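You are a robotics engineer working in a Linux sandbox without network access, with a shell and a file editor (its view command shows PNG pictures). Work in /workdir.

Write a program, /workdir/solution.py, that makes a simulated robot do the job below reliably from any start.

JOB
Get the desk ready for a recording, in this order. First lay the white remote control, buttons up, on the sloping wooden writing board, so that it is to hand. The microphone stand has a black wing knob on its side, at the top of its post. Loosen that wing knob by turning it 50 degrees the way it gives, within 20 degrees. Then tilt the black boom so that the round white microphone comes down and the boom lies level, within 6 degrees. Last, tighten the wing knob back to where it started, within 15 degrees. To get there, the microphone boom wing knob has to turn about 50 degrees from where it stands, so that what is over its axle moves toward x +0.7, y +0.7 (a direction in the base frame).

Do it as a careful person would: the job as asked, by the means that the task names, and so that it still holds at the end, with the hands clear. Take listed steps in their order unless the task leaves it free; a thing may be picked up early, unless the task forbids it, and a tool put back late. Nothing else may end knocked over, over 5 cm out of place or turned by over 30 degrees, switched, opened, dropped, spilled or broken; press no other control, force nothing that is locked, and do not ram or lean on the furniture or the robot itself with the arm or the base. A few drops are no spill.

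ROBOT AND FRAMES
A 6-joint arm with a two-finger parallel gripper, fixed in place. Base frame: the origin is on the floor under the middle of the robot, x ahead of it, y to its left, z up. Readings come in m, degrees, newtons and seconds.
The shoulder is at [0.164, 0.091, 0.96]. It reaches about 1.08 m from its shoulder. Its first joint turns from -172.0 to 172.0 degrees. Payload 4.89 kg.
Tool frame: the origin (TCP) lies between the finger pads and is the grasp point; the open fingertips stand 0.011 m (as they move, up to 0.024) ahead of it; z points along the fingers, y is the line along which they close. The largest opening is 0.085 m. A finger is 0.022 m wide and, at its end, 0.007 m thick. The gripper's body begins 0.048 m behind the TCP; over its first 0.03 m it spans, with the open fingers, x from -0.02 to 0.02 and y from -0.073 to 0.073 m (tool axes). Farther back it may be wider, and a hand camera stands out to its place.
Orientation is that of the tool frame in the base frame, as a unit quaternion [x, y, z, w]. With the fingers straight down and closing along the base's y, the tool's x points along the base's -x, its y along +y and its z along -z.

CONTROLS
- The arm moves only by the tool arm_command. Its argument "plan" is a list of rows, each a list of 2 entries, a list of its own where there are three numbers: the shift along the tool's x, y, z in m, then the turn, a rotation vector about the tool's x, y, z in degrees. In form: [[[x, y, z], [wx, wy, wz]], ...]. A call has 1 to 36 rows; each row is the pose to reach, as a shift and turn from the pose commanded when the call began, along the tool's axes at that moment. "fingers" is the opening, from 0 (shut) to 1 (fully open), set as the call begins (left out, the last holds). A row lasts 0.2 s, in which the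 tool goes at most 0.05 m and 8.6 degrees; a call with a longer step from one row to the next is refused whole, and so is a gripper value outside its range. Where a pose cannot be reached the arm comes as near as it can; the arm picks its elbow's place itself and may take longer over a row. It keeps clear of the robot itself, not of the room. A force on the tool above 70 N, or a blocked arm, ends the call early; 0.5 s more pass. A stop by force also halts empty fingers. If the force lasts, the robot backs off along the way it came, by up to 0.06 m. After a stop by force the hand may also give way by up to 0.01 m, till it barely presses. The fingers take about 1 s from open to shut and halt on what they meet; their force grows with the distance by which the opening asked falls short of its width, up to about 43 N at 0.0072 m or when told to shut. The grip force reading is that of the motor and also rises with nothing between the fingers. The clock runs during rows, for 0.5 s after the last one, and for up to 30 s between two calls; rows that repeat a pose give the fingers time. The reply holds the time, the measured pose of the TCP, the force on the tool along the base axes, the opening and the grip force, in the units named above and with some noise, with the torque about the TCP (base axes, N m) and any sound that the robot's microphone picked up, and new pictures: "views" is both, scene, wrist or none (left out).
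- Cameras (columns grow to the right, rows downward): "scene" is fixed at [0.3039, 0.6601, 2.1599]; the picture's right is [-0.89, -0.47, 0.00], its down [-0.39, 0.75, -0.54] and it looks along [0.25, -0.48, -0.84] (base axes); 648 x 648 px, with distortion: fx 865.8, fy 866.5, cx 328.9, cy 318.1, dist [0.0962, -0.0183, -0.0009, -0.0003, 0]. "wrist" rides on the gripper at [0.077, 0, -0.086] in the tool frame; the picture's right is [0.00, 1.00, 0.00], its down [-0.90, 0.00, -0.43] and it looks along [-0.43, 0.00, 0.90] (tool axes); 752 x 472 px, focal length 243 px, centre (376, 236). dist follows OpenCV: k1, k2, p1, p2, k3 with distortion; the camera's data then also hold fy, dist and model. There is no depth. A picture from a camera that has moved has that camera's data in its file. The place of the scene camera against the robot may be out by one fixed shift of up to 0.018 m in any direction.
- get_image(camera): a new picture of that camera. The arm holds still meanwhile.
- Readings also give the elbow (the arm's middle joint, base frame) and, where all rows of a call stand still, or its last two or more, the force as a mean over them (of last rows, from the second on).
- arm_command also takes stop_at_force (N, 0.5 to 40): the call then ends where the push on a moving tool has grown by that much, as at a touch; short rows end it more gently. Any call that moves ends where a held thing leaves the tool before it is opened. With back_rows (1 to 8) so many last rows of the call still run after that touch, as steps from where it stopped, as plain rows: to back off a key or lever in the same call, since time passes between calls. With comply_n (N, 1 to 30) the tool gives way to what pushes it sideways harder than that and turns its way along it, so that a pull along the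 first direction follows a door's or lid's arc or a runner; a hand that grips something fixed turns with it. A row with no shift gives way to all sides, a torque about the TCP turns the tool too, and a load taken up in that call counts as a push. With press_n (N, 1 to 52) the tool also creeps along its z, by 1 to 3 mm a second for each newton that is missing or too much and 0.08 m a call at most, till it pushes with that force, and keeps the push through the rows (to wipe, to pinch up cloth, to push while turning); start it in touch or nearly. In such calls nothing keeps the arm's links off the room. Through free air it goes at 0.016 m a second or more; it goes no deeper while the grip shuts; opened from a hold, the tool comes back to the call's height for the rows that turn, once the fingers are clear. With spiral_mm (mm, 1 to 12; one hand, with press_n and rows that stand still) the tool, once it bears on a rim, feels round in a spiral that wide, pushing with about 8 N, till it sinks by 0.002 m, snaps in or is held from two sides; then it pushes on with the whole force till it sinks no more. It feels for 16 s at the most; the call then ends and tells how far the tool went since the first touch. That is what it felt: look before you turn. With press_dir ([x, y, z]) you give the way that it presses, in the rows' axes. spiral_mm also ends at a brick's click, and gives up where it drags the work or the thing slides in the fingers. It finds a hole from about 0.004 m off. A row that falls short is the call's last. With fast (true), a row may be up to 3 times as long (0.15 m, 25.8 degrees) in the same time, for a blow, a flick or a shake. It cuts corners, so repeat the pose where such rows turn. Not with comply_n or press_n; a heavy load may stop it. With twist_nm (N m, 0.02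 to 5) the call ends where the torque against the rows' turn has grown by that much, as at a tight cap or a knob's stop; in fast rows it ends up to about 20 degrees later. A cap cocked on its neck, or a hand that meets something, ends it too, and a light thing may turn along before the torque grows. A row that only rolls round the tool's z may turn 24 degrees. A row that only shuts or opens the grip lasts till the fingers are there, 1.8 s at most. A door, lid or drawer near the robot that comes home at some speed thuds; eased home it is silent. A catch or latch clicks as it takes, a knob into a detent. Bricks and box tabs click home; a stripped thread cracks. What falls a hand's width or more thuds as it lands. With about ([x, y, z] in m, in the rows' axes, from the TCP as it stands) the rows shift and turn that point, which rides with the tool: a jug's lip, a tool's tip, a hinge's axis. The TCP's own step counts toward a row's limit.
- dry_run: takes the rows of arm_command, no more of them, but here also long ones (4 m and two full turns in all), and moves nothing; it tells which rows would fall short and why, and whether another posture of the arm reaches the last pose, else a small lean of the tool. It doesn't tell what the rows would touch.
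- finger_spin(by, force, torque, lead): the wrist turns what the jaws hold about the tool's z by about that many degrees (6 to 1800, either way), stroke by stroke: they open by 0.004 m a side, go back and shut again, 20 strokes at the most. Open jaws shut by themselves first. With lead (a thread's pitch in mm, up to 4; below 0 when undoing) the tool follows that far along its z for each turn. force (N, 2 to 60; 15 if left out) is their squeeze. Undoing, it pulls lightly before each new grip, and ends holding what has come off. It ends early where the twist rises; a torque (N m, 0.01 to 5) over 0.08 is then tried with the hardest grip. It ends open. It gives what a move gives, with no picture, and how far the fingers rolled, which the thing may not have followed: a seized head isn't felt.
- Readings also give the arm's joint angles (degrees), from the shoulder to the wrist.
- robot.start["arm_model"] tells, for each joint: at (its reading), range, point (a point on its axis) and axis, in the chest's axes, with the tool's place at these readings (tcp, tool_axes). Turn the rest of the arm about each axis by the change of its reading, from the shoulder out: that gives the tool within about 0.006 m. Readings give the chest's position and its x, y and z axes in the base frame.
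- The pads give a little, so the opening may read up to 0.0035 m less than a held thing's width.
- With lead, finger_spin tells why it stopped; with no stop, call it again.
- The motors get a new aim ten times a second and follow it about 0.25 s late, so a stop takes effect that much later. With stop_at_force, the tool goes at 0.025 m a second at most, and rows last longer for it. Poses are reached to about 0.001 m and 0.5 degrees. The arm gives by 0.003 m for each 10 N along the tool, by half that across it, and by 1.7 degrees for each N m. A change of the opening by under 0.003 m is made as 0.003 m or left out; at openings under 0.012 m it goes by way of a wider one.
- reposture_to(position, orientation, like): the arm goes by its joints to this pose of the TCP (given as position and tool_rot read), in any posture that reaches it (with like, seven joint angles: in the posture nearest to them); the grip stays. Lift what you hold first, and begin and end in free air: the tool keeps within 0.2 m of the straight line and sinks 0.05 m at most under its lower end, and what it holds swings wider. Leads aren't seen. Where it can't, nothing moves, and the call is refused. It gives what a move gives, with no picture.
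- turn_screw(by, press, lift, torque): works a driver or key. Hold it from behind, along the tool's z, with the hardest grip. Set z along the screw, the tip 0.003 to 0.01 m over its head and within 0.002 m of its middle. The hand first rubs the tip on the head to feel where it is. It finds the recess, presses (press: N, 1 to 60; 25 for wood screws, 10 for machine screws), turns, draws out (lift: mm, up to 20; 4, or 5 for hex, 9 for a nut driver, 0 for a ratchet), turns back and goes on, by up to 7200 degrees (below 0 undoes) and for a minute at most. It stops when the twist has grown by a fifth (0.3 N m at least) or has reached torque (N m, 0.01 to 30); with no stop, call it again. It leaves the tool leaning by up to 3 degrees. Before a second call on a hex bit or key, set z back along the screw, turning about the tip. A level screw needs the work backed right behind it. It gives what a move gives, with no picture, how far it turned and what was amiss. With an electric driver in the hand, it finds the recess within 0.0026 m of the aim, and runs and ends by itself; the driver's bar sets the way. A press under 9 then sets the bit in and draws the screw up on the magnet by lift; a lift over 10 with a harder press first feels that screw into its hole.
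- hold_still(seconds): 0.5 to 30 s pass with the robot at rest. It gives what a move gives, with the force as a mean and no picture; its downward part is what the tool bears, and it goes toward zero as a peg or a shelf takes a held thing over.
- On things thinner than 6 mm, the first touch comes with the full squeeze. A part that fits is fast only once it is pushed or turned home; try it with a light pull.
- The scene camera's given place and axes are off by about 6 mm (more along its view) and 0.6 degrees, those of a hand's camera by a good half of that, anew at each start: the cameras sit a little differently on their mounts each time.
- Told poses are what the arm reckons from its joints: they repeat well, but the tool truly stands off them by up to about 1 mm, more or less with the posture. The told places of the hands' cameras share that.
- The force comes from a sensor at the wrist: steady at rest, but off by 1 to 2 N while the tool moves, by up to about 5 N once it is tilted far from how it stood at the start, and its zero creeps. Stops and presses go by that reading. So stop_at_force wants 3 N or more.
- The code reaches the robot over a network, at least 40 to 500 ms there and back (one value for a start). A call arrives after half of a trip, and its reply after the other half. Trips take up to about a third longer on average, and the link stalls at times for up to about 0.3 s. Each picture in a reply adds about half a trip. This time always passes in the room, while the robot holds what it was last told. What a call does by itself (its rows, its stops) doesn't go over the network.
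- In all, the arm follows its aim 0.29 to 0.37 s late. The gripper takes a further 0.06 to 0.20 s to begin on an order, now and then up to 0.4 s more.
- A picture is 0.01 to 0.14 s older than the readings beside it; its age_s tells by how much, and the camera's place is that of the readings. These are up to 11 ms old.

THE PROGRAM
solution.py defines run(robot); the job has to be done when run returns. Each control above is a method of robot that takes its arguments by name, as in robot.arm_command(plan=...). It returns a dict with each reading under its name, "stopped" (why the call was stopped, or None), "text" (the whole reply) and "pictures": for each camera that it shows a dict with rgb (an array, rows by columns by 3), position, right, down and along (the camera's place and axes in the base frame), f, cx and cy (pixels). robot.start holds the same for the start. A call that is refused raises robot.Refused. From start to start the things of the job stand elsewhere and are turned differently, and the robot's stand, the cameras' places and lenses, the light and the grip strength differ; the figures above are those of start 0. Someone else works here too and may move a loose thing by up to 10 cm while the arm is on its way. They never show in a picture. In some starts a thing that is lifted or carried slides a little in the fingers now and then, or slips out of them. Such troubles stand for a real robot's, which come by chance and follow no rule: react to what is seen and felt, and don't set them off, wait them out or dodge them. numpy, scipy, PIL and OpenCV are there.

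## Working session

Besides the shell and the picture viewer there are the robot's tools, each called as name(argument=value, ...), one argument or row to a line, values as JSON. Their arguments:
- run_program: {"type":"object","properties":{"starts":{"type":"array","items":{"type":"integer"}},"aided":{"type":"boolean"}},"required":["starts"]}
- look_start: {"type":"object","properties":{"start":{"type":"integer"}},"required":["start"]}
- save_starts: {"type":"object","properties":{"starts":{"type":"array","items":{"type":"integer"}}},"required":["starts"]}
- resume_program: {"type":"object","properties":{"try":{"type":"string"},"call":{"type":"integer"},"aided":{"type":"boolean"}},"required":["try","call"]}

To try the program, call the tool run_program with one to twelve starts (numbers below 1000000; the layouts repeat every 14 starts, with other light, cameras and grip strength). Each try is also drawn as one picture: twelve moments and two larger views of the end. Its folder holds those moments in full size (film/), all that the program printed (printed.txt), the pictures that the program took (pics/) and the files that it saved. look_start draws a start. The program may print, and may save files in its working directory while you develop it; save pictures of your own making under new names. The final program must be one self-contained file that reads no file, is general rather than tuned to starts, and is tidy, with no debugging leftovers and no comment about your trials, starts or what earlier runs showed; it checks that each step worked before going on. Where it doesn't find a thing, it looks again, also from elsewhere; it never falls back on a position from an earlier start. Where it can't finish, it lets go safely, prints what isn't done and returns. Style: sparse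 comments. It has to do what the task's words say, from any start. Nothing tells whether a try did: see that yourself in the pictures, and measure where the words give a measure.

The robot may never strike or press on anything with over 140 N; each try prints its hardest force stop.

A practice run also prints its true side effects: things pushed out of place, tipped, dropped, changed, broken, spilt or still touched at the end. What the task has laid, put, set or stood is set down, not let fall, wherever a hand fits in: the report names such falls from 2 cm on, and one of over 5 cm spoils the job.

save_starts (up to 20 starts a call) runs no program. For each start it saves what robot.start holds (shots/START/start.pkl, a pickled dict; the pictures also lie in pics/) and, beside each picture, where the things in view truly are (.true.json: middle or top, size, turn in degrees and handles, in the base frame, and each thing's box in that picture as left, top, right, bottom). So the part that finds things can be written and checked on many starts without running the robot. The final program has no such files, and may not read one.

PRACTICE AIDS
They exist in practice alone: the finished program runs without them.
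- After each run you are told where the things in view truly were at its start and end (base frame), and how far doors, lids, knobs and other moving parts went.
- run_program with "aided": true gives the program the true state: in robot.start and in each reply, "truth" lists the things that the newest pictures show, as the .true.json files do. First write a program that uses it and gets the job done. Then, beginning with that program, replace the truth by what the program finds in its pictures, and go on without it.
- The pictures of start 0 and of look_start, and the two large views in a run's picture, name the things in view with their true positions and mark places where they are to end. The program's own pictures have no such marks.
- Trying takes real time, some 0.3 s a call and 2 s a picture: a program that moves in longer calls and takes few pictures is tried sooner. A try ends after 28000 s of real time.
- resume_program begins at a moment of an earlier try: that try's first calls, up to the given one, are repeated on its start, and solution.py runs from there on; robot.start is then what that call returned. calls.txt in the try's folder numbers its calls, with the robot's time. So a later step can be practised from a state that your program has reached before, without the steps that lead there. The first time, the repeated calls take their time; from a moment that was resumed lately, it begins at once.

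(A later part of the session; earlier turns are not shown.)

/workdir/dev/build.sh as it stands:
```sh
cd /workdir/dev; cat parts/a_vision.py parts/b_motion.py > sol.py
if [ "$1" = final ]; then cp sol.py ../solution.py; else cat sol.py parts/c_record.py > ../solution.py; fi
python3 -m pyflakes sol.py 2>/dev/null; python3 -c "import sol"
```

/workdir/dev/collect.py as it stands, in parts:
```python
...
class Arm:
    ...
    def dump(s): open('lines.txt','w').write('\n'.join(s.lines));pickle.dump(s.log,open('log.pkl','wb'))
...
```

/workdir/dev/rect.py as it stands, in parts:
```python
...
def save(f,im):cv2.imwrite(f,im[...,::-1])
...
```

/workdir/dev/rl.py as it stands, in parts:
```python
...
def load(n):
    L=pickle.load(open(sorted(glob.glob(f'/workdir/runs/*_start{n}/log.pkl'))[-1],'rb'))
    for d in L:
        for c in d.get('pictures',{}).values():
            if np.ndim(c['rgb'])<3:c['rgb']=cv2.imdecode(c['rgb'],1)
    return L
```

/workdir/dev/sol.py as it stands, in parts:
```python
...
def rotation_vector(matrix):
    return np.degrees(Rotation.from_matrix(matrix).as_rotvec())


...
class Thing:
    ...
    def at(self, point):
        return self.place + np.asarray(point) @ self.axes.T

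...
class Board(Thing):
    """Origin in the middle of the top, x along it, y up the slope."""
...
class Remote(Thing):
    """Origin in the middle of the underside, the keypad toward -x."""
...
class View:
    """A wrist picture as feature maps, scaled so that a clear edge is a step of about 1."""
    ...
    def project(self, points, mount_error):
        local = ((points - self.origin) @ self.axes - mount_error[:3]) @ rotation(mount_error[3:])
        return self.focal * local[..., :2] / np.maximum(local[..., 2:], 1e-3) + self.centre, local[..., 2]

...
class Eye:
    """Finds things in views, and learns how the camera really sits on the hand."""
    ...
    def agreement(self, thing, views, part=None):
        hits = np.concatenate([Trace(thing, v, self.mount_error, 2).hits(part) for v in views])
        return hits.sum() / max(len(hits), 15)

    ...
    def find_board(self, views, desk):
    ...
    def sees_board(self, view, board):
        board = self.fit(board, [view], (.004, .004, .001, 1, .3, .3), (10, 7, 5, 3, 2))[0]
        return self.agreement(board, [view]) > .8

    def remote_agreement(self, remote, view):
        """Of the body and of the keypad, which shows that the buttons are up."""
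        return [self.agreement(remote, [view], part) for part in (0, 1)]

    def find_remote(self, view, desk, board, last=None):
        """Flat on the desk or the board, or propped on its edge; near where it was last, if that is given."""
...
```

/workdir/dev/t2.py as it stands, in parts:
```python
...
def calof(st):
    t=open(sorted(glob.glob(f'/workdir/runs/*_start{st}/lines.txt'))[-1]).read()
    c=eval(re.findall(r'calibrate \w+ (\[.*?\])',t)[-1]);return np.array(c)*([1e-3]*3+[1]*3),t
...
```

```bash
cd /workdir/runs/017_start151208 && ls . pics | head -120 | tr '\n' ' '; echo; tail -25 calls.txt | cut -c1-200; f=$(ls pics/*wrist.json | tail -1); cat $f
```

```text
.: calls.txt film film.png pics printed.txt solution.py  pics: 000_scene.json 000_scene.png 000_wrist.json 000_wrist.png 002_wrist.json 002_wrist.png 004_wrist.json 004_wrist.png 005_wrist.json 005_wrist.png 007_wrist.json 007_wrist.png 009_wrist.json 009_wrist.png 010_wrist.json 010_wrist.png 012_wrist.json 012_wrist.png 014_wrist.json 014_wrist.png 016_wrist.json 016_wrist.png 020_wrist.json 020_wrist.png 022_wrist.json 022_wrist.png 023_wrist.json 023_wrist.png 025_wrist.json 025_wrist.png 026_wrist.json 026_wrist.png 028_wrist.json 028_wrist.png 031_wrist.json 031_wrist.png 034_wrist.json 034_wrist.png 036_wrist.json 036_wrist.png 039_wrist.json 039_wrist.png 041_wrist.json 041_wrist.png 043_wrist.json 043_wrist.png 048_wrist.json 048_wrist.png 051_wrist.json 051_wrist.png 052_wrist.json 052_wrist.png 053_wrist.json 053_wrist.png 055_wrist.json 055_wrist.png 056_wrist.json 056_wrist.png 058_wrist.json 058_wrist.png 059_wrist.json 059_wrist.png 060_wrist.json 060_wrist.png 062_wrist.json 062_wrist.png 064_wrist.json 064_wrist.png 072_wrist.json 072_wrist.png 073_wrist.json 073_wrist.png 074_wrist.json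 074_wrist.png 076_wrist.json 076_wrist.png 077_wrist.json 077_wrist.png 092_wrist.json 092_wrist.png 093_wrist.json 093_wrist.png 095_wrist.json 095_wrist.png 096_wrist.json 096_wrist.png 098_wrist.json 098_wrist.png 105_wrist.json 105_wrist.png 106_wrist.json 106_wrist.png 108_wrist.json 108_wrist.png 109_wrist.json 109_wrist.png 111_wrist.json 111_wrist.png 112_wrist.json 112_wrist.png 114_wrist.json 114_wrist.png 115_wrist.json 115_wrist.png 116_wrist.json 116_wrist.png 118_wrist.json 118_wrist.png 119_wrist.json 119_wrist.png 120_wrist.json 
68 211.6 s arm_command
69 214.7 s arm_command
70 217.7 s arm_command
71 218.8 s dry_run
72 221.4 s arm_command
73 224.9 s arm_command
74 226.8 s arm_command
75 231.2 s arm_command
76 233.1 s arm_command
77 234.8 s arm_command
78 236.2 s arm_command
79 239.1 s arm_command
80 242.0 s arm_command
81 244.5 s arm_command
82 247.4 s arm_command
83 251.1 s arm_command
84 253.9 s arm_command
85 257.8 s arm_command
86 262.8 s arm_command
87 268.2 s arm_command
88 272.9 s arm_command
89 277.8 s arm_command
90 282.1 s arm_command
91 288.1 s arm_command
92 293.1 s arm_command
{"position": [0.4856, -0.2814, 1.343], "right": [0.1729, 0.9849, 0.001], "down": [0.7479, -0.132, 0.6505], "along": [0.6409, -0.1116, -0.7595], "f": 243.3, "cx": 376.0, "cy": 236.0, "age_s": 0.049}
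```

```bash
cd /workdir/runs/017_start151208 && ls pics/*wrist.png | tail -12 | tr '\n' ' '; python3 - <<'E'
import glob,numpy as np
from PIL import Image
f=sorted(glob.glob('pics/*wrist.png'))
ims=[np.array(Image.open(x).convert('RGB')) for x in (f[3],f[-10],f[-9],f[-1])]
Image.fromarray(np.vstack([np.hstack(ims[:2]),np.hstack(ims[2:])])).save('/workdir/dev/o.png')
E
```

```text
pics/108_wrist.png pics/109_wrist.png pics/111_wrist.png pics/112_wrist.png pics/114_wrist.png pics/115_wrist.png pics/116_wrist.png pics/118_wrist.png pics/119_wrist.png pics/120_wrist.png pics/121_wrist.png pics/123_wrist.png 
```

View /workdir/dev/o.png

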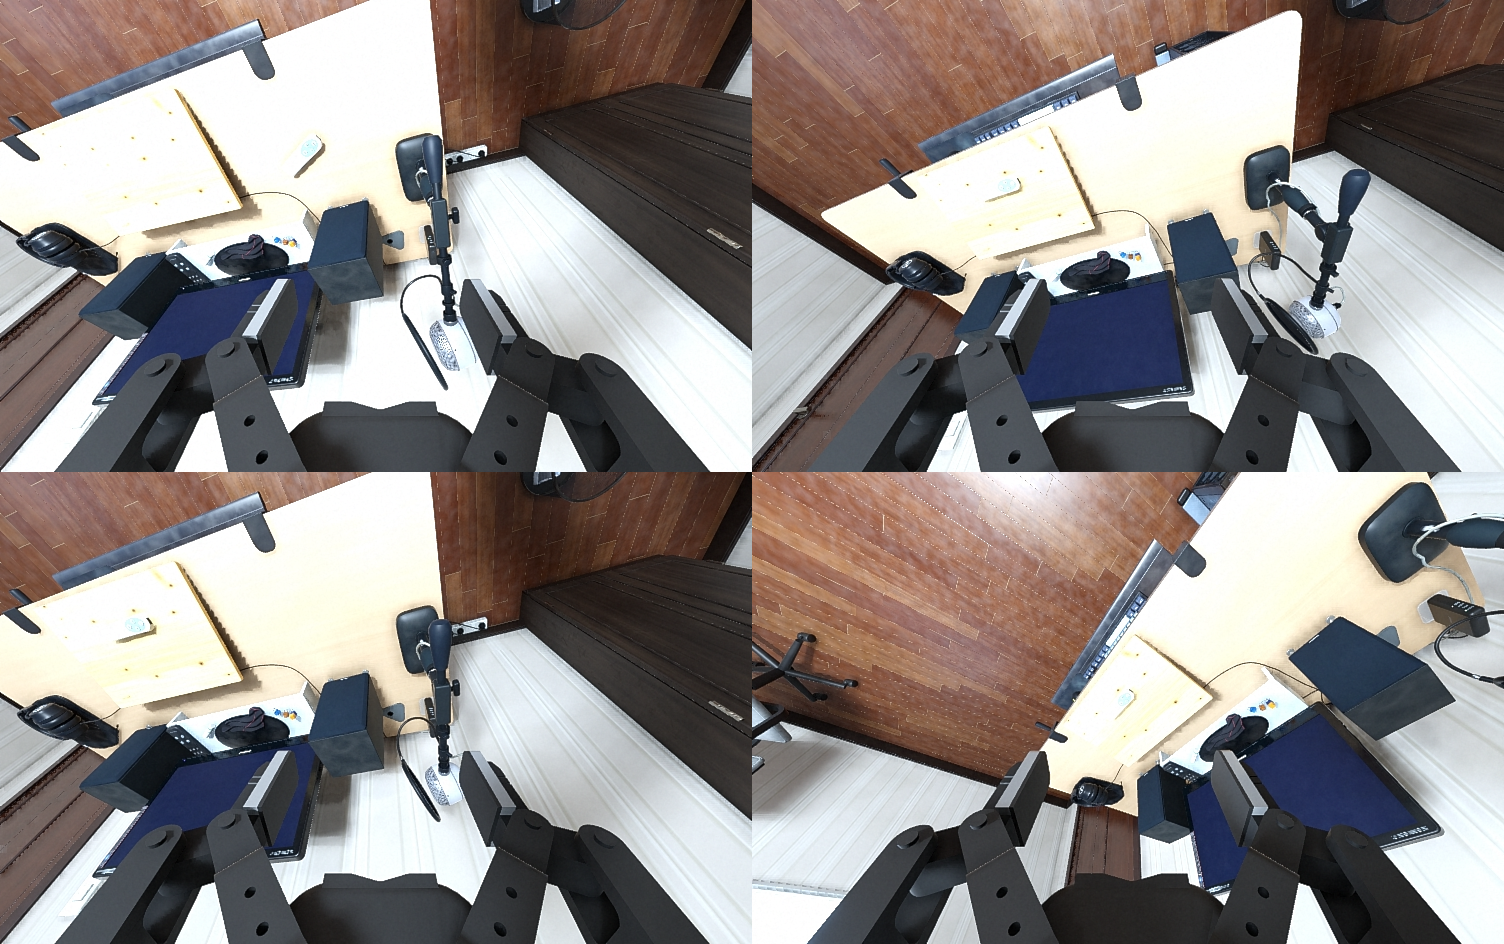

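```bash
cd /workdir/runs/017_start151208 && python3 - <<'E'
import glob,json,numpy as np
from PIL import Image,ImageDraw
f=sorted(glob.glob('pics/*wrist.png'))[:24]
ims=[]
for x in f:
    im=Image.open(x).convert('RGB').resize((376,236));j=json.load(open(x[:-3]+'json'))
    ImageDraw.Draw(im).text((4,222),x[5:8]+' '+str(np.round(j['position'],2)),fill=(0,255,0));ims.append(np.array(im))
Image.fromarray(np.vstack([np.hstack(ims[i:i+4]) for i in range(0,24,4)])).save('/workdir/dev/o.png')
E
cd /workdir/dev; sh build.sh
```

```text
(no output)
```

View /workdir/dev/o.png

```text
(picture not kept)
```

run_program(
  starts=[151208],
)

```text
start 151208: the program ran to its end; ended at 286 s after 83 calls; force stops 0; side effects: none; picture: runs/018_start151208/film.png
truly, at the start (base frame, m): white remote control middle [0.765, -0.016, 0.715], turned 72.0 degrees; wooden writing slope middle [1.011, -0.366, 0.741], turned -46.0 degrees; microphone boom wing knob middle [0.6, 0.285, 0.979], turned to 0.0 degrees (shut 0.0, open 90.0); microphone boom middle [0.639, 0.271, 1.013], turned to 25.0 degrees (shut 0.0, open 35.0); microphone boom swivel middle [0.62, 0.265, 0.977], turned to -0.0 degrees (shut 0.0, open 60.0)
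truly, at the end (base frame, m): white remote control middle [0.967, -0.4, 0.746], turned 44.0 degrees; wooden writing slope middle [1.011, -0.366, 0.741], turned -46.0 degrees; microphone boom wing knob middle [0.6, 0.285, 0.979], turned to 0.0 degrees (shut 0.0, open 90.0); microphone boom middle [0.639, 0.271, 1.013], turned to 25.0 degrees (shut 0.0, open 35.0)
truly, parts that move: microphone boom wing knob turns from 0 (shut) to 90 (open) degrees: 0 at the start, 0 to 0 on the way, 0 at the end; microphone boom turns from 0 (shut) to 35 (open) degrees: 25 at the start, 25 to 25 on the way, 25 at the end; microphone boom swivel turns from 0 (shut) to 60 (open) degrees: -0 at the start, -0 to -0 on the way, -0 at the end; pop filter turns from 0 (shut) to 45 (open) degrees: 0 at the start, 0 to 0 on the way, 0 at the end; microphone turns from 0 (shut) to 30 (open) degrees: -0 at the start, -0 to -0 on the way, -0 at the end; left ctrl key slides from 0 (shut) to 4 (open) mm: -0 at the start, -0 to -0 on the way, -0 at the end; white remote's cooler button slides from 0 (shut) to 1 (open) mm: -0 at the start, -0 to -0 on the way, -0 at the end; white remote's on button slides from 0 (shut) to 1 (open) mm: -0 at the start, -0 to -0 on the way, -0 at the end
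Stopped: the remote does not come to lie on the board. Not done: lay the remote on the board; loosen the wing knob; level the boom; tighten the wing knob; check that the remote still lies on the board
```

```bash
cd /workdir/runs/018_start151208 && grep -vE "stand|knob|boom|dry" lines.txt | sed -E 's/ F\[[^]]*\] w[0-9.]+ [0-9.]+//' | cut -c1-140
```

```text
0 t2 rise<survey p[0.2863, 0.3781, 1.2799]   
1 t6 survey p[0.6002, -0.1707, 1.2794] PIC  
    calibrate True [-1.2, -1.7, -4.4, -0.1, 0.0, 0.0] [0.82, 0.53]
2 t9 search<survey p[0.5996, -0.1697, 1.2807] PIC  
3 t12 search<survey p[0.5295, 0.0802, 1.2789] PIC  
    find_board None
4 t18 search<find_board_and_remote p[0.6006, -0.1702, 1.2814] PIC  
    find_board None
5 t23 search<find_board_and_remote p[0.531, 0.0805, 1.2792] PIC  
    find_board None
6 t27 search<find_board_and_remote p[0.42, 0.1591, 1.2795] PIC  
    find_board [1.0027, -0.3671, 0.7495] [313.6, -0.0, 10.0] [0.42, 0.91]
    find_remote None
7 t33 search<find_board_and_remote p[0.4801, -0.0796, 1.2809] PIC  
    find_board [1.0031, -0.3675, 0.7492] [313.6, -0.1, 10.0] [0.92, 0.45]
    find_remote [0.5866, -0.2275, 0.708] [-46.9, -0.1, -0.1] [0.45]
8 t40 grip_remote<lay_remote p[0.5795, -0.2218, 0.8213] PIC  
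    find_remote [0.6025, -0.223, 0.7069] [135.1, -1.5, -0.1] [0.51]
9 t44 grip_remote<lay_remote p[0.5976, -0.2177, 0.7628] PIC  
    find_remote None
10 t46 grip_remote<lay_remote p[0.599, -0.2205, 0.8356]   
11 t48 rise<search p[0.5991, -0.2205, 1.0351]   
12 t52 search<find_board_and_remote p[0.6003, -0.1688, 1.2805] PIC  
13 t55 search<find_board_and_remote p[0.5292, 0.0792, 1.2795] PIC  
    find_board None
14 t58 search<find_board_and_remote p[0.4202, 0.1601, 1.2803] PIC  
    find_board [1.003, -0.3672, 0.7494] [313.6, -0.0, 9.9] [0.37, 0.93]
    find_remote None
15 t63 search<find_board_and_remote p[0.4795, -0.0803, 1.2805] PIC  
    find_board [1.0034, -0.3669, 0.7493] [313.8, -0.0, 10.0] [0.93, 0.51]
    find_remote [0.7639, -0.0166, 0.7077] [-18.9, 0.5, 0.1] [0.8]
16 t69 grip_remote<lay_remote p[0.7551, -0.0156, 0.8196] PIC  
    find_remote [0.7654, -0.0161, 0.7076] [-17.8, 0.8, -0.5] [0.78]
17 t73 grip_remote<lay_remote p[0.7591, -0.0139, 0.7644] PIC  
    find_remote [0.7657, -0.0163, 0.708] [-18.1, 0.2, -0.0] [0.76]
18 t77 grip_remote<lay_remote p[0.7581, -0.0133, 0.7357]   
19 t79 set_fingers<grip_remote p[0.7581, -0.0134, 0.7358] PIC  
    follow_remote [0.7657, -0.0161, 0.7081] [-18.5, 0.3, 0.5] [0.59]
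    follow_remote [0.7653, -0.016, 0.7083] [-18.4, 0.5, 0.6] [0.55]
20 t81 hop<carry p[0.7582, -0.0135, 0.7536]   
21 t87 hop<carry p[0.751, -0.1232, 0.7526] PIC  
    follow_remote [0.7599, -0.1263, 0.7252] [-38.7, -1.0, 7.1] [0.68]
22 t90 hop<carry p[0.7478, -0.1648, 0.7544] PIC  
    follow_remote [0.7578, -0.1685, 0.7263] [-45.9, -0.2, 10.6] [0.73]
23 t92 hop<carry p[0.7481, -0.1646, 0.7812]   
24 t97 hop<carry p[0.8213, -0.2468, 0.7814] PIC  
    follow_remote [0.8311, -0.2508, 0.7535] [-46.2, -0.4, 10.7] [0.57]
25 t103 hop<carry p[0.8949, -0.3283, 0.7811] PIC  
    follow_remote [0.8998, -0.3291, 0.751] [-49.0, -6.2, 10.5] [0.47]
26 t105 hop<carry p[0.8949, -0.3283, 0.7919]   
27 t110 hop<carry p[0.9442, -0.3907, 0.7927] PIC  
    follow_remote [0.9451, -0.3848, 0.7583] [-44.0, 7.4, 9.8] [0.59]
28 t112 hop<carry p[0.9444, -0.3908, 0.7961]   
29 t114 hop<carry p[0.9639, -0.4037, 0.7967] PIC  
    follow_remote [0.9691, -0.4011, 0.7616] [-44.9, -0.2, 10.0] [0.52]
30 t118 set_down<carry p[0.9631, -0.4037, 0.7742]  stopped in row 15: the force on the tool changed by as much  
31 t120 set_fingers<carry p[0.9632, -0.4037, 0.7742]   
32 t121 look_back<lay_remote p[0.9632, -0.4038, 0.824]   
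33 t123 look_back<lay_remote p[0.8894, -0.3711, 0.9239] PIC  
    sees_board False
34 t126 rise<search p[0.8901, -0.3717, 1.1241]   
35 t129 search<find_board_and_remote p[0.6006, -0.1704, 1.2813] PIC  
36 t132 search<find_board_and_remote p[0.5291, 0.0794, 1.2793] PIC  
    find_board None
37 t136 search<find_board_and_remote p[0.4205, 0.1597, 1.2804] PIC  
    find_board [1.0035, -0.3674, 0.7494] [313.7, -0.1, 10.0] [0.46, 0.9]
    find_remote None
38 t140 search<find_board_and_remote p[0.4791, -0.0805, 1.279] PIC  
    find_board None
39 t144 search<find_board_and_remote p[0.5797, -0.2996, 1.2808] PIC  
    find_board [0.9997, -0.3804, 0.7495] [314.8, 0.1, 10.0] [0.63, 0.52]
    find_remote [0.8853, -0.5453, 0.7281] [133.8, 14.9, -20.6] [0.44]
40 t151 grip_remote<lay_remote p[0.8324, -0.5496, 0.8292] PIC  
    find_remote None
41 t153 grip_remote<lay_remote p[0.8263, -0.5492, 0.8426]   
42 t155 rise<search p[0.7687, -0.5099, 0.9623]   
43 t159 search<find_board_and_remote p[0.6009, -0.1684, 1.2796] PIC  
44 t161 search<find_board_and_remote p[0.5292, 0.08, 1.2794] PIC  
    find_board None
45 t165 search<find_board_and_remote p[0.42, 0.1592, 1.2811] PIC  
    find_board [1.0028, -0.367, 0.7495] [313.6, -0.0, 10.0] [0.4, 0.95]
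    find_remote None
46 t170 search<find_board_and_remote p[0.4793, -0.0802, 1.2799] PIC  
    find_board [1.0039, -0.3666, 0.7492] [313.8, -0.0, 10.0] [0.94, 0.62]
    find_remote [0.5863, -0.2274, 0.708] [-46.7, -0.1, -0.1] [0.44]
47 t176 grip_remote<lay_remote p[0.5797, -0.2229, 0.8217] PIC  
    find_remote None
48 t178 grip_remote<lay_remote p[0.5812, -0.2219, 0.8358]   
49 t181 rise<search p[0.5815, -0.2214, 1.0362]   
50 t184 search<find_board_and_remote p[0.6009, -0.1695, 1.2794] PIC  
51 t187 search<find_board_and_remote p[0.5288, 0.0796, 1.2803] PIC  
    find_board None
52 t191 search<find_board_and_remote p[0.4206, 0.1594, 1.2801] PIC  
    find_board [1.0025, -0.3671, 0.7495] [313.6, -0.0, 10.0] [0.38, 0.92]
    find_remote None
53 t195 search<find_board_and_remote p[0.479, -0.0798, 1.28] PIC  
    find_board [1.0038, -0.3668, 0.7492] [314.0, -0.0, 10.0] [0.94, 0.48]
    find_remote None
54 t200 search<find_board_and_remote p[0.5803, -0.2999, 1.2798] PIC  
    find_board [0.9996, -0.3805, 0.7494] [314.7, 0.1, 10.0] [0.69, 0.57]
    find_remote [0.7568, -0.3594, 0.7294] [-42.7, 16.8, 19.1] [0.38]
55 t206 grip_remote<lay_remote p[0.7493, -0.4013, 0.834] PIC  
    find_remote None
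56 t208 grip_remote<lay_remote p[0.748, -0.4094, 0.8473]   
57 t210 rise<search p[0.6956, -0.3802, 0.9675]   
58 t214 search<find_board_and_remote p[0.6, -0.1705, 1.2807] PIC  
59 t217 search<find_board_and_remote p[0.5299, 0.0794, 1.2795] PIC  
    find_board None
60 t220 search<find_board_and_remote p[0.42, 0.1599, 1.2802] PIC  
    find_board [1.0033, -0.3669, 0.7494] [313.7, 0.0, 10.1] [0.42, 0.83]
    find_remote None
61 t225 search<find_board_and_remote p[0.4795, -0.0805, 1.28] PIC  
    find_board [1.0129, -0.3763, 0.7495] [313.9, 0.1, 10.0] [0.81, 0.58]
    find_remote [0.5863, -0.2276, 0.708] [-46.8, -0.0, -0.1] [0.44]
62 t231 grip_remote<lay_remote p[0.579, -0.2238, 0.8211] PIC  
    find_remote None
63 t233 grip_remote<lay_remote p[0.5811, -0.2213, 0.8362]   
64 t235 rise<search p[0.5811, -0.2214, 1.0362]   
65 t239 search<find_board_and_remote p[0.5987, -0.1706, 1.2797] PIC  
66 t242 search<find_board_and_remote p[0.5298, 0.0794, 1.2798] PIC  
    find_board None
67 t245 search<find_board_and_remote p[0.42, 0.1608, 1.2793] PIC  
    find_board None
68 t249 search<find_board_and_remote p[0.4795, -0.0809, 1.2806] PIC  
    find_board [1.0129, -0.376, 0.7495] [313.7, 0.0, 10.0] [0.83, 0.46]
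    find_remote [0.8534, -0.4949, 0.7275] [-47.3, -18.2, 10.2] [0.53]
69 t256 grip_remote<lay_remote p[0.8072, -0.4776, 0.8285] PIC  
    find_remote None
70 t258 grip_remote<lay_remote p[0.8054, -0.4763, 0.845]   
71 t260 rise<search p[0.7492, -0.4422, 0.9655]   
72 t264 search<find_board_and_remote p[0.5993, -0.1697, 1.2794] PIC  
73 t267 search<find_board_and_remote p[0.5295, 0.0791, 1.2802] PIC  
    find_board None
74 t270 search<find_board_and_remote p[0.4199, 0.1606, 1.2798] PIC  
    find_board [1.0027, -0.3672, 0.7494] [313.7, -0.0, 10.0] [0.45, 0.9]
    find_remote None
75 t275 search<find_board_and_remote p[0.4798, -0.0802, 1.2803] PIC  
    find_board [1.0029, -0.3672, 0.7492] [313.7, -0.0, 10.0] [0.9, 0.41]
    find_remote [0.5866, -0.2273, 0.708] [-46.8, -0.1, -0.1] [0.44]
76 t281 grip_remote<lay_remote p[0.5813, -0.2222, 0.821] PIC  
    find_remote None
77 t283 grip_remote<lay_remote p[0.5804, -0.2209, 0.8354]   
78 t286 rise<let_go p[0.5807, -0.2211, 1.0356]   
```

save_starts(
  starts=[200000,200001,200002,200003,200004,200005,200006,200007,200008,200009,200010,200011,200012,200013,200014,200015,200016,200017,200018,151208],
)

```text
shots/200000: start.pkl, pics/000_scene.true.json, pics/000_wrist.true.json
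shots/200001: start.pkl, pics/000_scene.true.json, pics/000_wrist.true.json
shots/200002: start.pkl, pics/000_scene.true.json, pics/000_wrist.true.json
shots/200003: start.pkl, pics/000_scene.true.json, pics/000_wrist.true.json
shots/200004: start.pkl, pics/000_scene.true.json, pics/000_wrist.true.json
shots/200005: start.pkl, pics/000_scene.true.json, pics/000_wrist.true.json
shots/200006: start.pkl, pics/000_scene.true.json, pics/000_wrist.true.json
shots/200007: start.pkl, pics/000_scene.true.json, pics/000_wrist.true.json
shots/200008: start.pkl, pics/000_scene.true.json, pics/000_wrist.true.json
shots/200009: start.pkl, pics/000_scene.true.json, pics/000_wrist.true.json
shots/200010: start.pkl, pics/000_scene.true.json, pics/000_wrist.true.json
shots/200011: start.pkl, pics/000_scene.true.json, pics/000_wrist.true.json
shots/200012: start.pkl, pics/000_scene.true.json, pics/000_wrist.true.json
shots/200013: start.pkl, pics/000_scene.true.json, pics/000_wrist.true.json
shots/200014: start.pkl, pics/000_scene.true.json, pics/000_wrist.true.json
shots/200015: start.pkl, pics/000_scene.true.json, pics/000_wrist.true.json
shots/200016: start.pkl, pics/000_scene.true.json, pics/000_wrist.true.json
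shots/200017: start.pkl, pics/000_scene.true.json, pics/000_wrist.true.json
shots/200018: start.pkl, pics/000_scene.true.json, pics/000_wrist.true.json
shots/151208: start.pkl, pics/000_scene.true.json, pics/000_wrist.true.json
```

```bash
cd /workdir/dev && cat > t21.py <<'E'
import glob,json,numpy as np,cv2
rows={}
for d in sorted(glob.glob('/workdir/runs/*_start*')):
    st=int(d.split('start')[-1])
    for f in sorted(glob.glob(d+'/pics/*wrist.json')):
        j=json.load(open(f))
        if np.allclose(j['position'],[.45,.03,1.34],atol=.02):
            im=cv2.imread(f[:-4]+'png')[...,::-1].astype(float);g=im.mean(2)
            rows.setdefault(st,[]).append(((im.min(2)>247).mean(),(im[...,0]>250).mean(),np.percentile(g,85),g.mean()))
o=sorted((np.mean(v,0).tolist(),k) for k,v in rows.items())
print(len(o));print(' '.join(f'{k}:{v[0]:.2f}/{v[1]:.2f}/{v[2]:.0f}/{v[3]:.0f}' for v,k in sorted(o,key=lambda x:x[0][2])))
print(np.round(rows[151208],2).tolist())
E
python3 t21.py
```

```text
65
7039:0.00/0.00/158/78 2:0.00/0.00/168/88 12101:0.00/0.00/174/90 6:0.00/0.00/178/87 113:0.00/0.00/179/88 148406:0.00/0.00/179/90 5021:0.00/0.00/179/93 12:0.00/0.00/180/91 122:0.00/0.00/181/90 2003:0.00/0.00/182/89 3:0.00/0.01/182/92 140000:0.00/0.00/182/90 107:0.00/0.00/182/93 14:0.00/0.01/184/92 149807:0.00/0.00/187/98 144203:0.00/0.00/188/99 118:0.00/0.00/188/96 27:0.00/0.00/189/99 3007:0.00/0.00/190/94 4:0.00/0.01/191/95 6029:0.00/0.01/191/97 112:0.00/0.01/191/96 147005:0.00/0.00/192/103 104:0.00/0.00/192/97 9:0.00/0.00/192/99 106:0.00/0.02/192/100 145604:0.00/0.03/194/97 15:0.00/0.03/195/97 7:0.00/0.01/195/105 116:0.00/0.07/195/98 103:0.00/0.02/197/102 1:0.00/0.03/197/98 108:0.00/0.02/197/98 109:0.00/0.02/201/103 4013:0.00/0.04/201/103 115:0.00/0.04/202/103 11093:0.00/0.03/202/106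 8:0.00/0.04/202/105 119:0.00/0.02/203/110 102:0.00/0.06/203/101 152609:0.00/0.01/204/104 13:0.00/0.03/204/108 0:0.00/0.08/205/103 1001:0.00/0.05/205/110 105:0.00/0.01/206/109 141401:0.00/0.05/207/104 10:0.00/0.02/207/107 32:0.00/0.02/207/106 100:0.00/0.03/207/109 110:0.00/0.07/209/108 8053:0.00/0.06/209/111 120:0.00/0.03/210/109 117:0.00/0.09/210/111 10079:0.00/0.04/211/113 155411:0.00/0.03/212/109 9067:0.00/0.08/212/106 142802:0.00/0.07/213/114 154010:0.00/0.00/213/108 20:0.00/0.04/213/110 5:0.00/0.09/214/112 114:0.00/0.04/214/114 101:0.00/0.09/216/112 111:0.01/0.08/229/125 11:0.01/0.12/230/118 151208:0.17/0.23/252/139
[[0.24, 0.28, 254.33, 143.25], [0.14, 0.21, 251.33, 137.44], [0.27, 0.29, 254.67, 144.57], [0.13, 0.21, 251.0, 137.18], [0.08, 0.18, 248.33, 134.56], [0.22, 0.26, 254.0, 141.94], [0.24, 0.28, 254.33, 143.27], [0.14, 0.21, 251.33, 137.58], [0.27, 0.29, 254.67, 144.64], [0.08, 0.18, 248.33, 134.58], [0.17, 0.23, 252.67, 139.34], [0.19, 0.24, 253.33, 140.41], [0.14, 0.22, 252.0, 138.02], [0.18, 0.23, 253.0, 139.68], [0.07, 0.18, 247.67, 133.47]]
```

```bash
cd /workdir/dev && cat > t22.py <<'E'
import sol,rl,dr,numpy as np,cv2
from t2 import calof
from PIL import Image
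L=rl.load(151208);E=sol.Eye();E.mount_error,t=calof(151208)
A=sol.Remote([.7654,-.0161,.7076,-18,0,0]);B=sol.Remote([.967,-.4,.7395,-46,0,10]);F=sol.Remote([0.5866,-0.2275,0.708,-46.9,0,0])
ims=[]
for i,r in((3,A),(4,A),(6,A),(7,A),(16,A),(7,F),(8,F),(33,B),(35,B),(36,B),(38,B),(39,B)):
    v=sol.View(L[i]);p,d=v.project(r.place,E.mount_error);h=max(24,int(243*.11/d))
    im=cv2.getRectSubPix(L[i]['pictures']['wrist']['rgb'],(2*h,2*h),tuple(p.tolist()))
    im=cv2.resize(im,(376,376),interpolation=cv2.INTER_CUBIC);ims.append((255*(im/255)**2).astype(np.uint8))
    k=v.project(r.at([-.0335,0,.0155]),E.mount_error)[0];print(i,cv2.getRectSubPix(L[i]['pictures']['wrist']['rgb'],(3,3),tuple(k.tolist())).mean((0,1)).round(),np.round(E.remote_agreement(r,v),2))
Image.fromarray(np.vstack([np.hstack(ims[i:i+4]) for i in range(0,12,4)])).save('o.png')
E
python3 t22.py
```

```text
3 [221. 255. 254.] [0.4 0. ]
4 [224. 253. 253.] [0.4 0. ]
6 [202. 242. 251.] [0.6 0.3]
7 [211. 249. 253.] [0.5 0.1]
16 [198. 242. 255.] [0.7 0.9]
7 [115. 128. 146.] [0.4 0.4]
8 [126. 143. 162.] [0. 0.]
33 [196. 234. 253.] [0.7 0.8]
35 [235. 254. 254.] [0.4 0. ]
36 [216. 250. 252.] [0.5 0.1]
38 [238. 254. 254.] [0.4 0. ]
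39 [221. 253. 254.] [0.5 0. ]
```

View /workdir/dev/o.png

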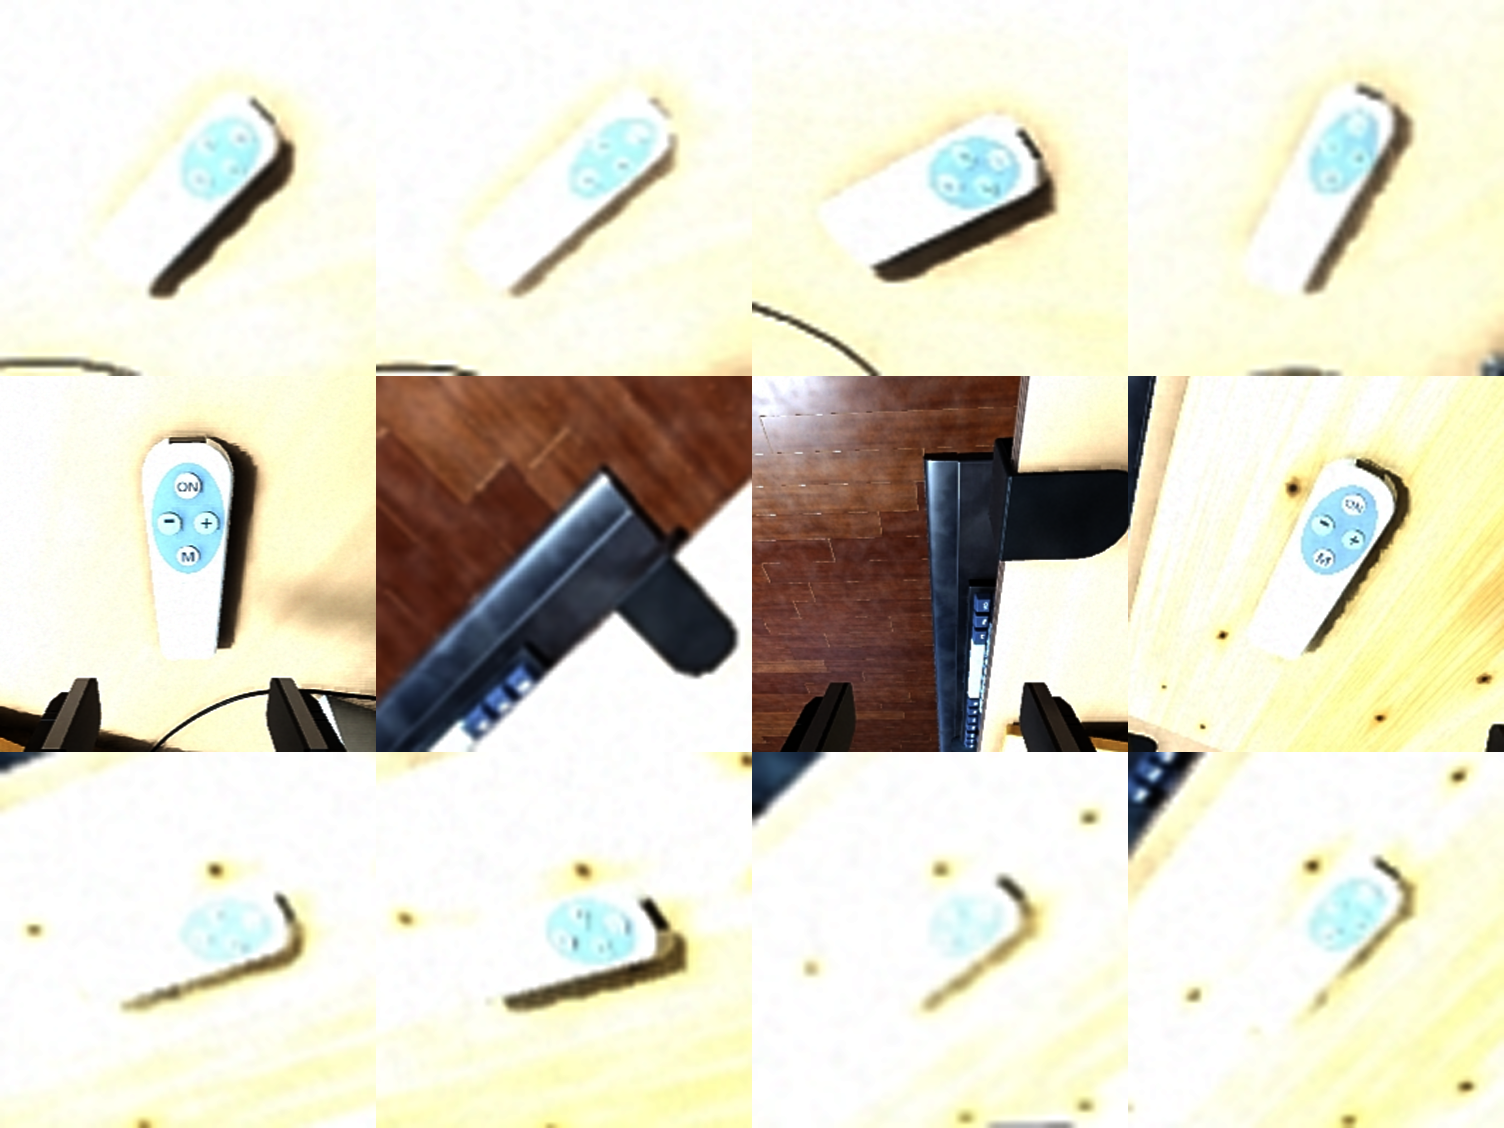

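```bash
cd /workdir/dev && cat > mkcases.py <<'E'
import sol,re,glob,pickle,numpy as np,cv2
cases=[];seen=set()
for d in sorted(glob.glob('/workdir/runs/01[2568]_start*'),reverse=True):
    st=int(d.split('start')[-1])
    if st in seen:continue
    seen.add(st)
    L=pickle.load(open(d+'/log.pkl','rb'));t=open(d+'/lines.txt').read()
    cal=np.array(eval(re.findall(r'calibrate \w+ (\[.*?\])',t)[-1]))*([1e-3]*3+[1]*3)
    P=lambda l:(lambda a:eval(a[0])+eval(a[1]))(re.findall(r'\[.*?\]',l))
    ls=t.splitlines();board=P([l for l in ls if 'find_board [' in l][0]);desk=P([l for l in ls if 'find_stand [' in l][0])[2]-.272
    first=P([l for l in ls if 'follow_remote [' in l][0])
    last=P([l for l in ls if 'find_remote [' in l][-1]) if st!=151208 else [.967,-.4,.7395,-46,0,10]
    grips=[i for i,x in enumerate(L) if x['tag'].startswith('set_fingers<grip')];rel=[i for i,x in enumerate(L) if x['tag'].startswith('set_fingers<carry')]
    pic=[i for i,x in enumerate(L) if 'wrist' in x.get('pictures',{})]
    g=cv2.imdecode(L[[i for i in pic if L[i]['tag'].startswith('search')][1]]['pictures']['wrist']['rgb'],1).mean(2)
    base=dict(st=st,cal=cal,board=board,desk=desk,p85=np.percentile(g,85))
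    for i in pic:
        truth=first if i<grips[0] else last if i>rel[-1] else None
        if truth is None:continue
        tag=L[i]['tag']
        if tag.startswith('search') and i-1 in pic and L[i-1]['tag'].startswith('search') and 'stand' not in tag:cases.append(dict(base,kind='far',i=i,R=[L[i-1],L[i]],remote=truth))
        elif tag.startswith(('grip_remote','look_back')) and np.linalg.norm(np.array(L[i]['position'][:2])-truth[:2])<(.03 if tag[0]=='g' else .15):cases.append(dict(base,kind='near' if tag[0]=='g' else 'back',i=i,R=[L[i]],remote=truth))
pickle.dump(cases,open('cases.pkl','wb'))
import collections;print(collections.Counter((c['kind'],c['st']==151208) for c in cases))
E
python3 mkcases.py
cat > t23.py <<'E'
import sol,pickle,numpy as np,cv2,sys,collections
cv2.setNumThreads(1)
C=pickle.load(open('cases.pkl','rb'))
def views(c,level):
    out=[]
    for r in c['R']:
        p=dict(r['pictures']['wrist']);im=cv2.imdecode(p['rgb'],1).astype(np.float32)
        if level:im=np.clip(im*level/c['p85'],0,255).round()
        p['rgb']=im;out.append(sol.View(dict(r,pictures={'wrist':p})))
    return out
def one(a):
    n,level,what=a;c=C[n];E=sol.Eye();E.mount_error=c['cal'];V=views(c,level);B=sol.Board(c['board']);T=sol.Remote(c['remote']);o={}
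    if 'b' in what and c['kind']=='far':
        b=E.find_board(V,c['desk'])
        o['board']='none' if b is None else 'ok' if np.linalg.norm(b.place-B.place)<.012 and b.axes[:,1]@B.axes[:,1]>.995 else f'WRONG'
        if b is not None:o['board_s']=(round(float(E.agreement(b,V)),2),round(float(np.linalg.norm(b.place-B.place)),3))
    if 'b' in what and c['kind']=='back':o['sees']='ok' if E.sees_board(V[0],B) else 'none'
    if 'r' in what:
        r=E.find_remote(V[-1],c['desk'],B,None if c['kind']=='far' else T);tol=.015 if c['kind']=='far' else .005 if c['kind']=='back' else .003
        k=c['kind']+('2' if T.place[2]>.72 and c['kind']=='far' else '')
        o[k]='none' if r is None else 'ok' if np.linalg.norm((r.place-T.place)[:2])<tol and r.axes[:,0]@T.axes[:,0]>.99 and r.axes[:,2]@T.axes[:,2]>.9945 else 'WRONG'
        if r is not None:o[k+'_s']=(*np.round(E.remote_agreement(r,V[-1]),2).tolist(),round(float(np.linalg.norm(r.place-T.place)),3),round(float(np.linalg.norm(sol.rotation_vector(r.axes.T@T.axes)))))
    return n,o
if __name__=='__main__':
    from multiprocessing import Pool
    what=sys.argv[1]
    with Pool(2) as P:
      for lv in sys.argv[2:]:
        idx=[n for n,c in enumerate(C) if (c['st']==151208)==(lv=='real')];level=0 if lv=='real' else int(lv)
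        res=P.map(one,[(n,level,what) for n in idx],1);cnt=collections.defaultdict(collections.Counter);bad=[];low=collections.defaultdict(list)
        for n,o in res:
            for k,v in o.items():
                if k.endswith('_s'):continue
                cnt[k][v]+=1
                if v=='WRONG':bad.append(f"{n}:{k}{o.get(k+'_s')}")
                if v=='ok' and k+'_s' in o:low[k].append(o[k+'_s'][0] if k=='board' else round(sum(o[k+'_s'][:2]),2))
        print(lv,{k:dict(v) for k,v in cnt.items()},'\n  lowest',{k:sorted(v)[:3] for k,v in low.items()},'\n  wrong',' '.join(bad[:14]),flush=True)
E
export OMP_NUM_THREADS=1 OPENBLAS_NUM_THREADS=1; time python3 t23.py br real 0 265
```

```text
Counter({('far', False): 42, ('near', False): 40, ('far', True): 28, ('back', False): 20, ('near', True): 2, ('back', True): 1})
real {'board': {'none': 12, 'ok': 12, 'WRONG': 4}, 'far': {'none': 5, 'WRONG': 2, 'ok': 1}, 'near': {'ok': 2}, 'sees': {'none': 1}, 'back': {'ok': 1}, 'far2': {'none': 16, 'WRONG': 4}} 
  lowest {'board': [0.55, 0.56, 0.57], 'far': [1.44], 'near': [1.63, 1.65], 'back': [1.53]} 
  wrong 1:far(0.38, 0.71, 0.68, 71) 4:far(0.47, 0.43, 0.277, 28) 13:far2(0.47, 0.38, 0.418, 10) 14:board(0.56, 0.014) 21:board(0.61, 0.014) 21:far2(0.5, 0.38, 0.168, 178) 24:board(0.71, 0.015) 24:far2(0.47, 0.38, 0.419, 10) 27:board(0.66, 0.014) 27:far2(0.49, 0.38, 0.419, 10)
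0 {'board': {'ok': 42}, 'far': {'ok': 21}, 'near': {'ok': 40}, 'sees': {'ok': 19, 'none': 1}, 'back': {'ok': 16, 'WRONG': 4}, 'far2': {'ok': 21}} 
  lowest {'board': [0.62, 0.71, 0.71], 'far': [1.61, 1.72, 1.74], 'near': [1.73, 1.75, 1.76], 'back': [1.71, 1.76, 1.76], 'far2': [1.27, 1.63, 1.65]} 
  wrong 65:back(0.94, 0.85, 0.007, 1) 85:back(0.9, 0.93, 0.006, 1) 105:back(0.93, 0.9, 0.006, 1) 130:back(0.94, 0.9, 0.006, 1)
265 {'board': {'none': 31, 'ok': 11}, 'far': {'none': 10, 'ok': 11}, 'near': {'none': 3, 'ok': 37}, 'sees': {'none': 17, 'ok': 3}, 'back': {'none': 15, 'ok': 2, 'WRONG': 3}, 'far2': {'none': 21}} 
  lowest {'near': [1.13, 1.2, 1.4], 'board': [0.56, 0.56, 0.57], 'far': [1.13, 1.14, 1.23], 'back': [1.19, 1.33]} 
  wrong 55:back(0.47, 0.57, 0.006, 7) 65:back(0.81, 0.76, 0.008, 1) 105:back(0.8, 0.59, 0.005, 1)
real	2m43.626s
user	5m3.416s
sys	0m19.674s
```

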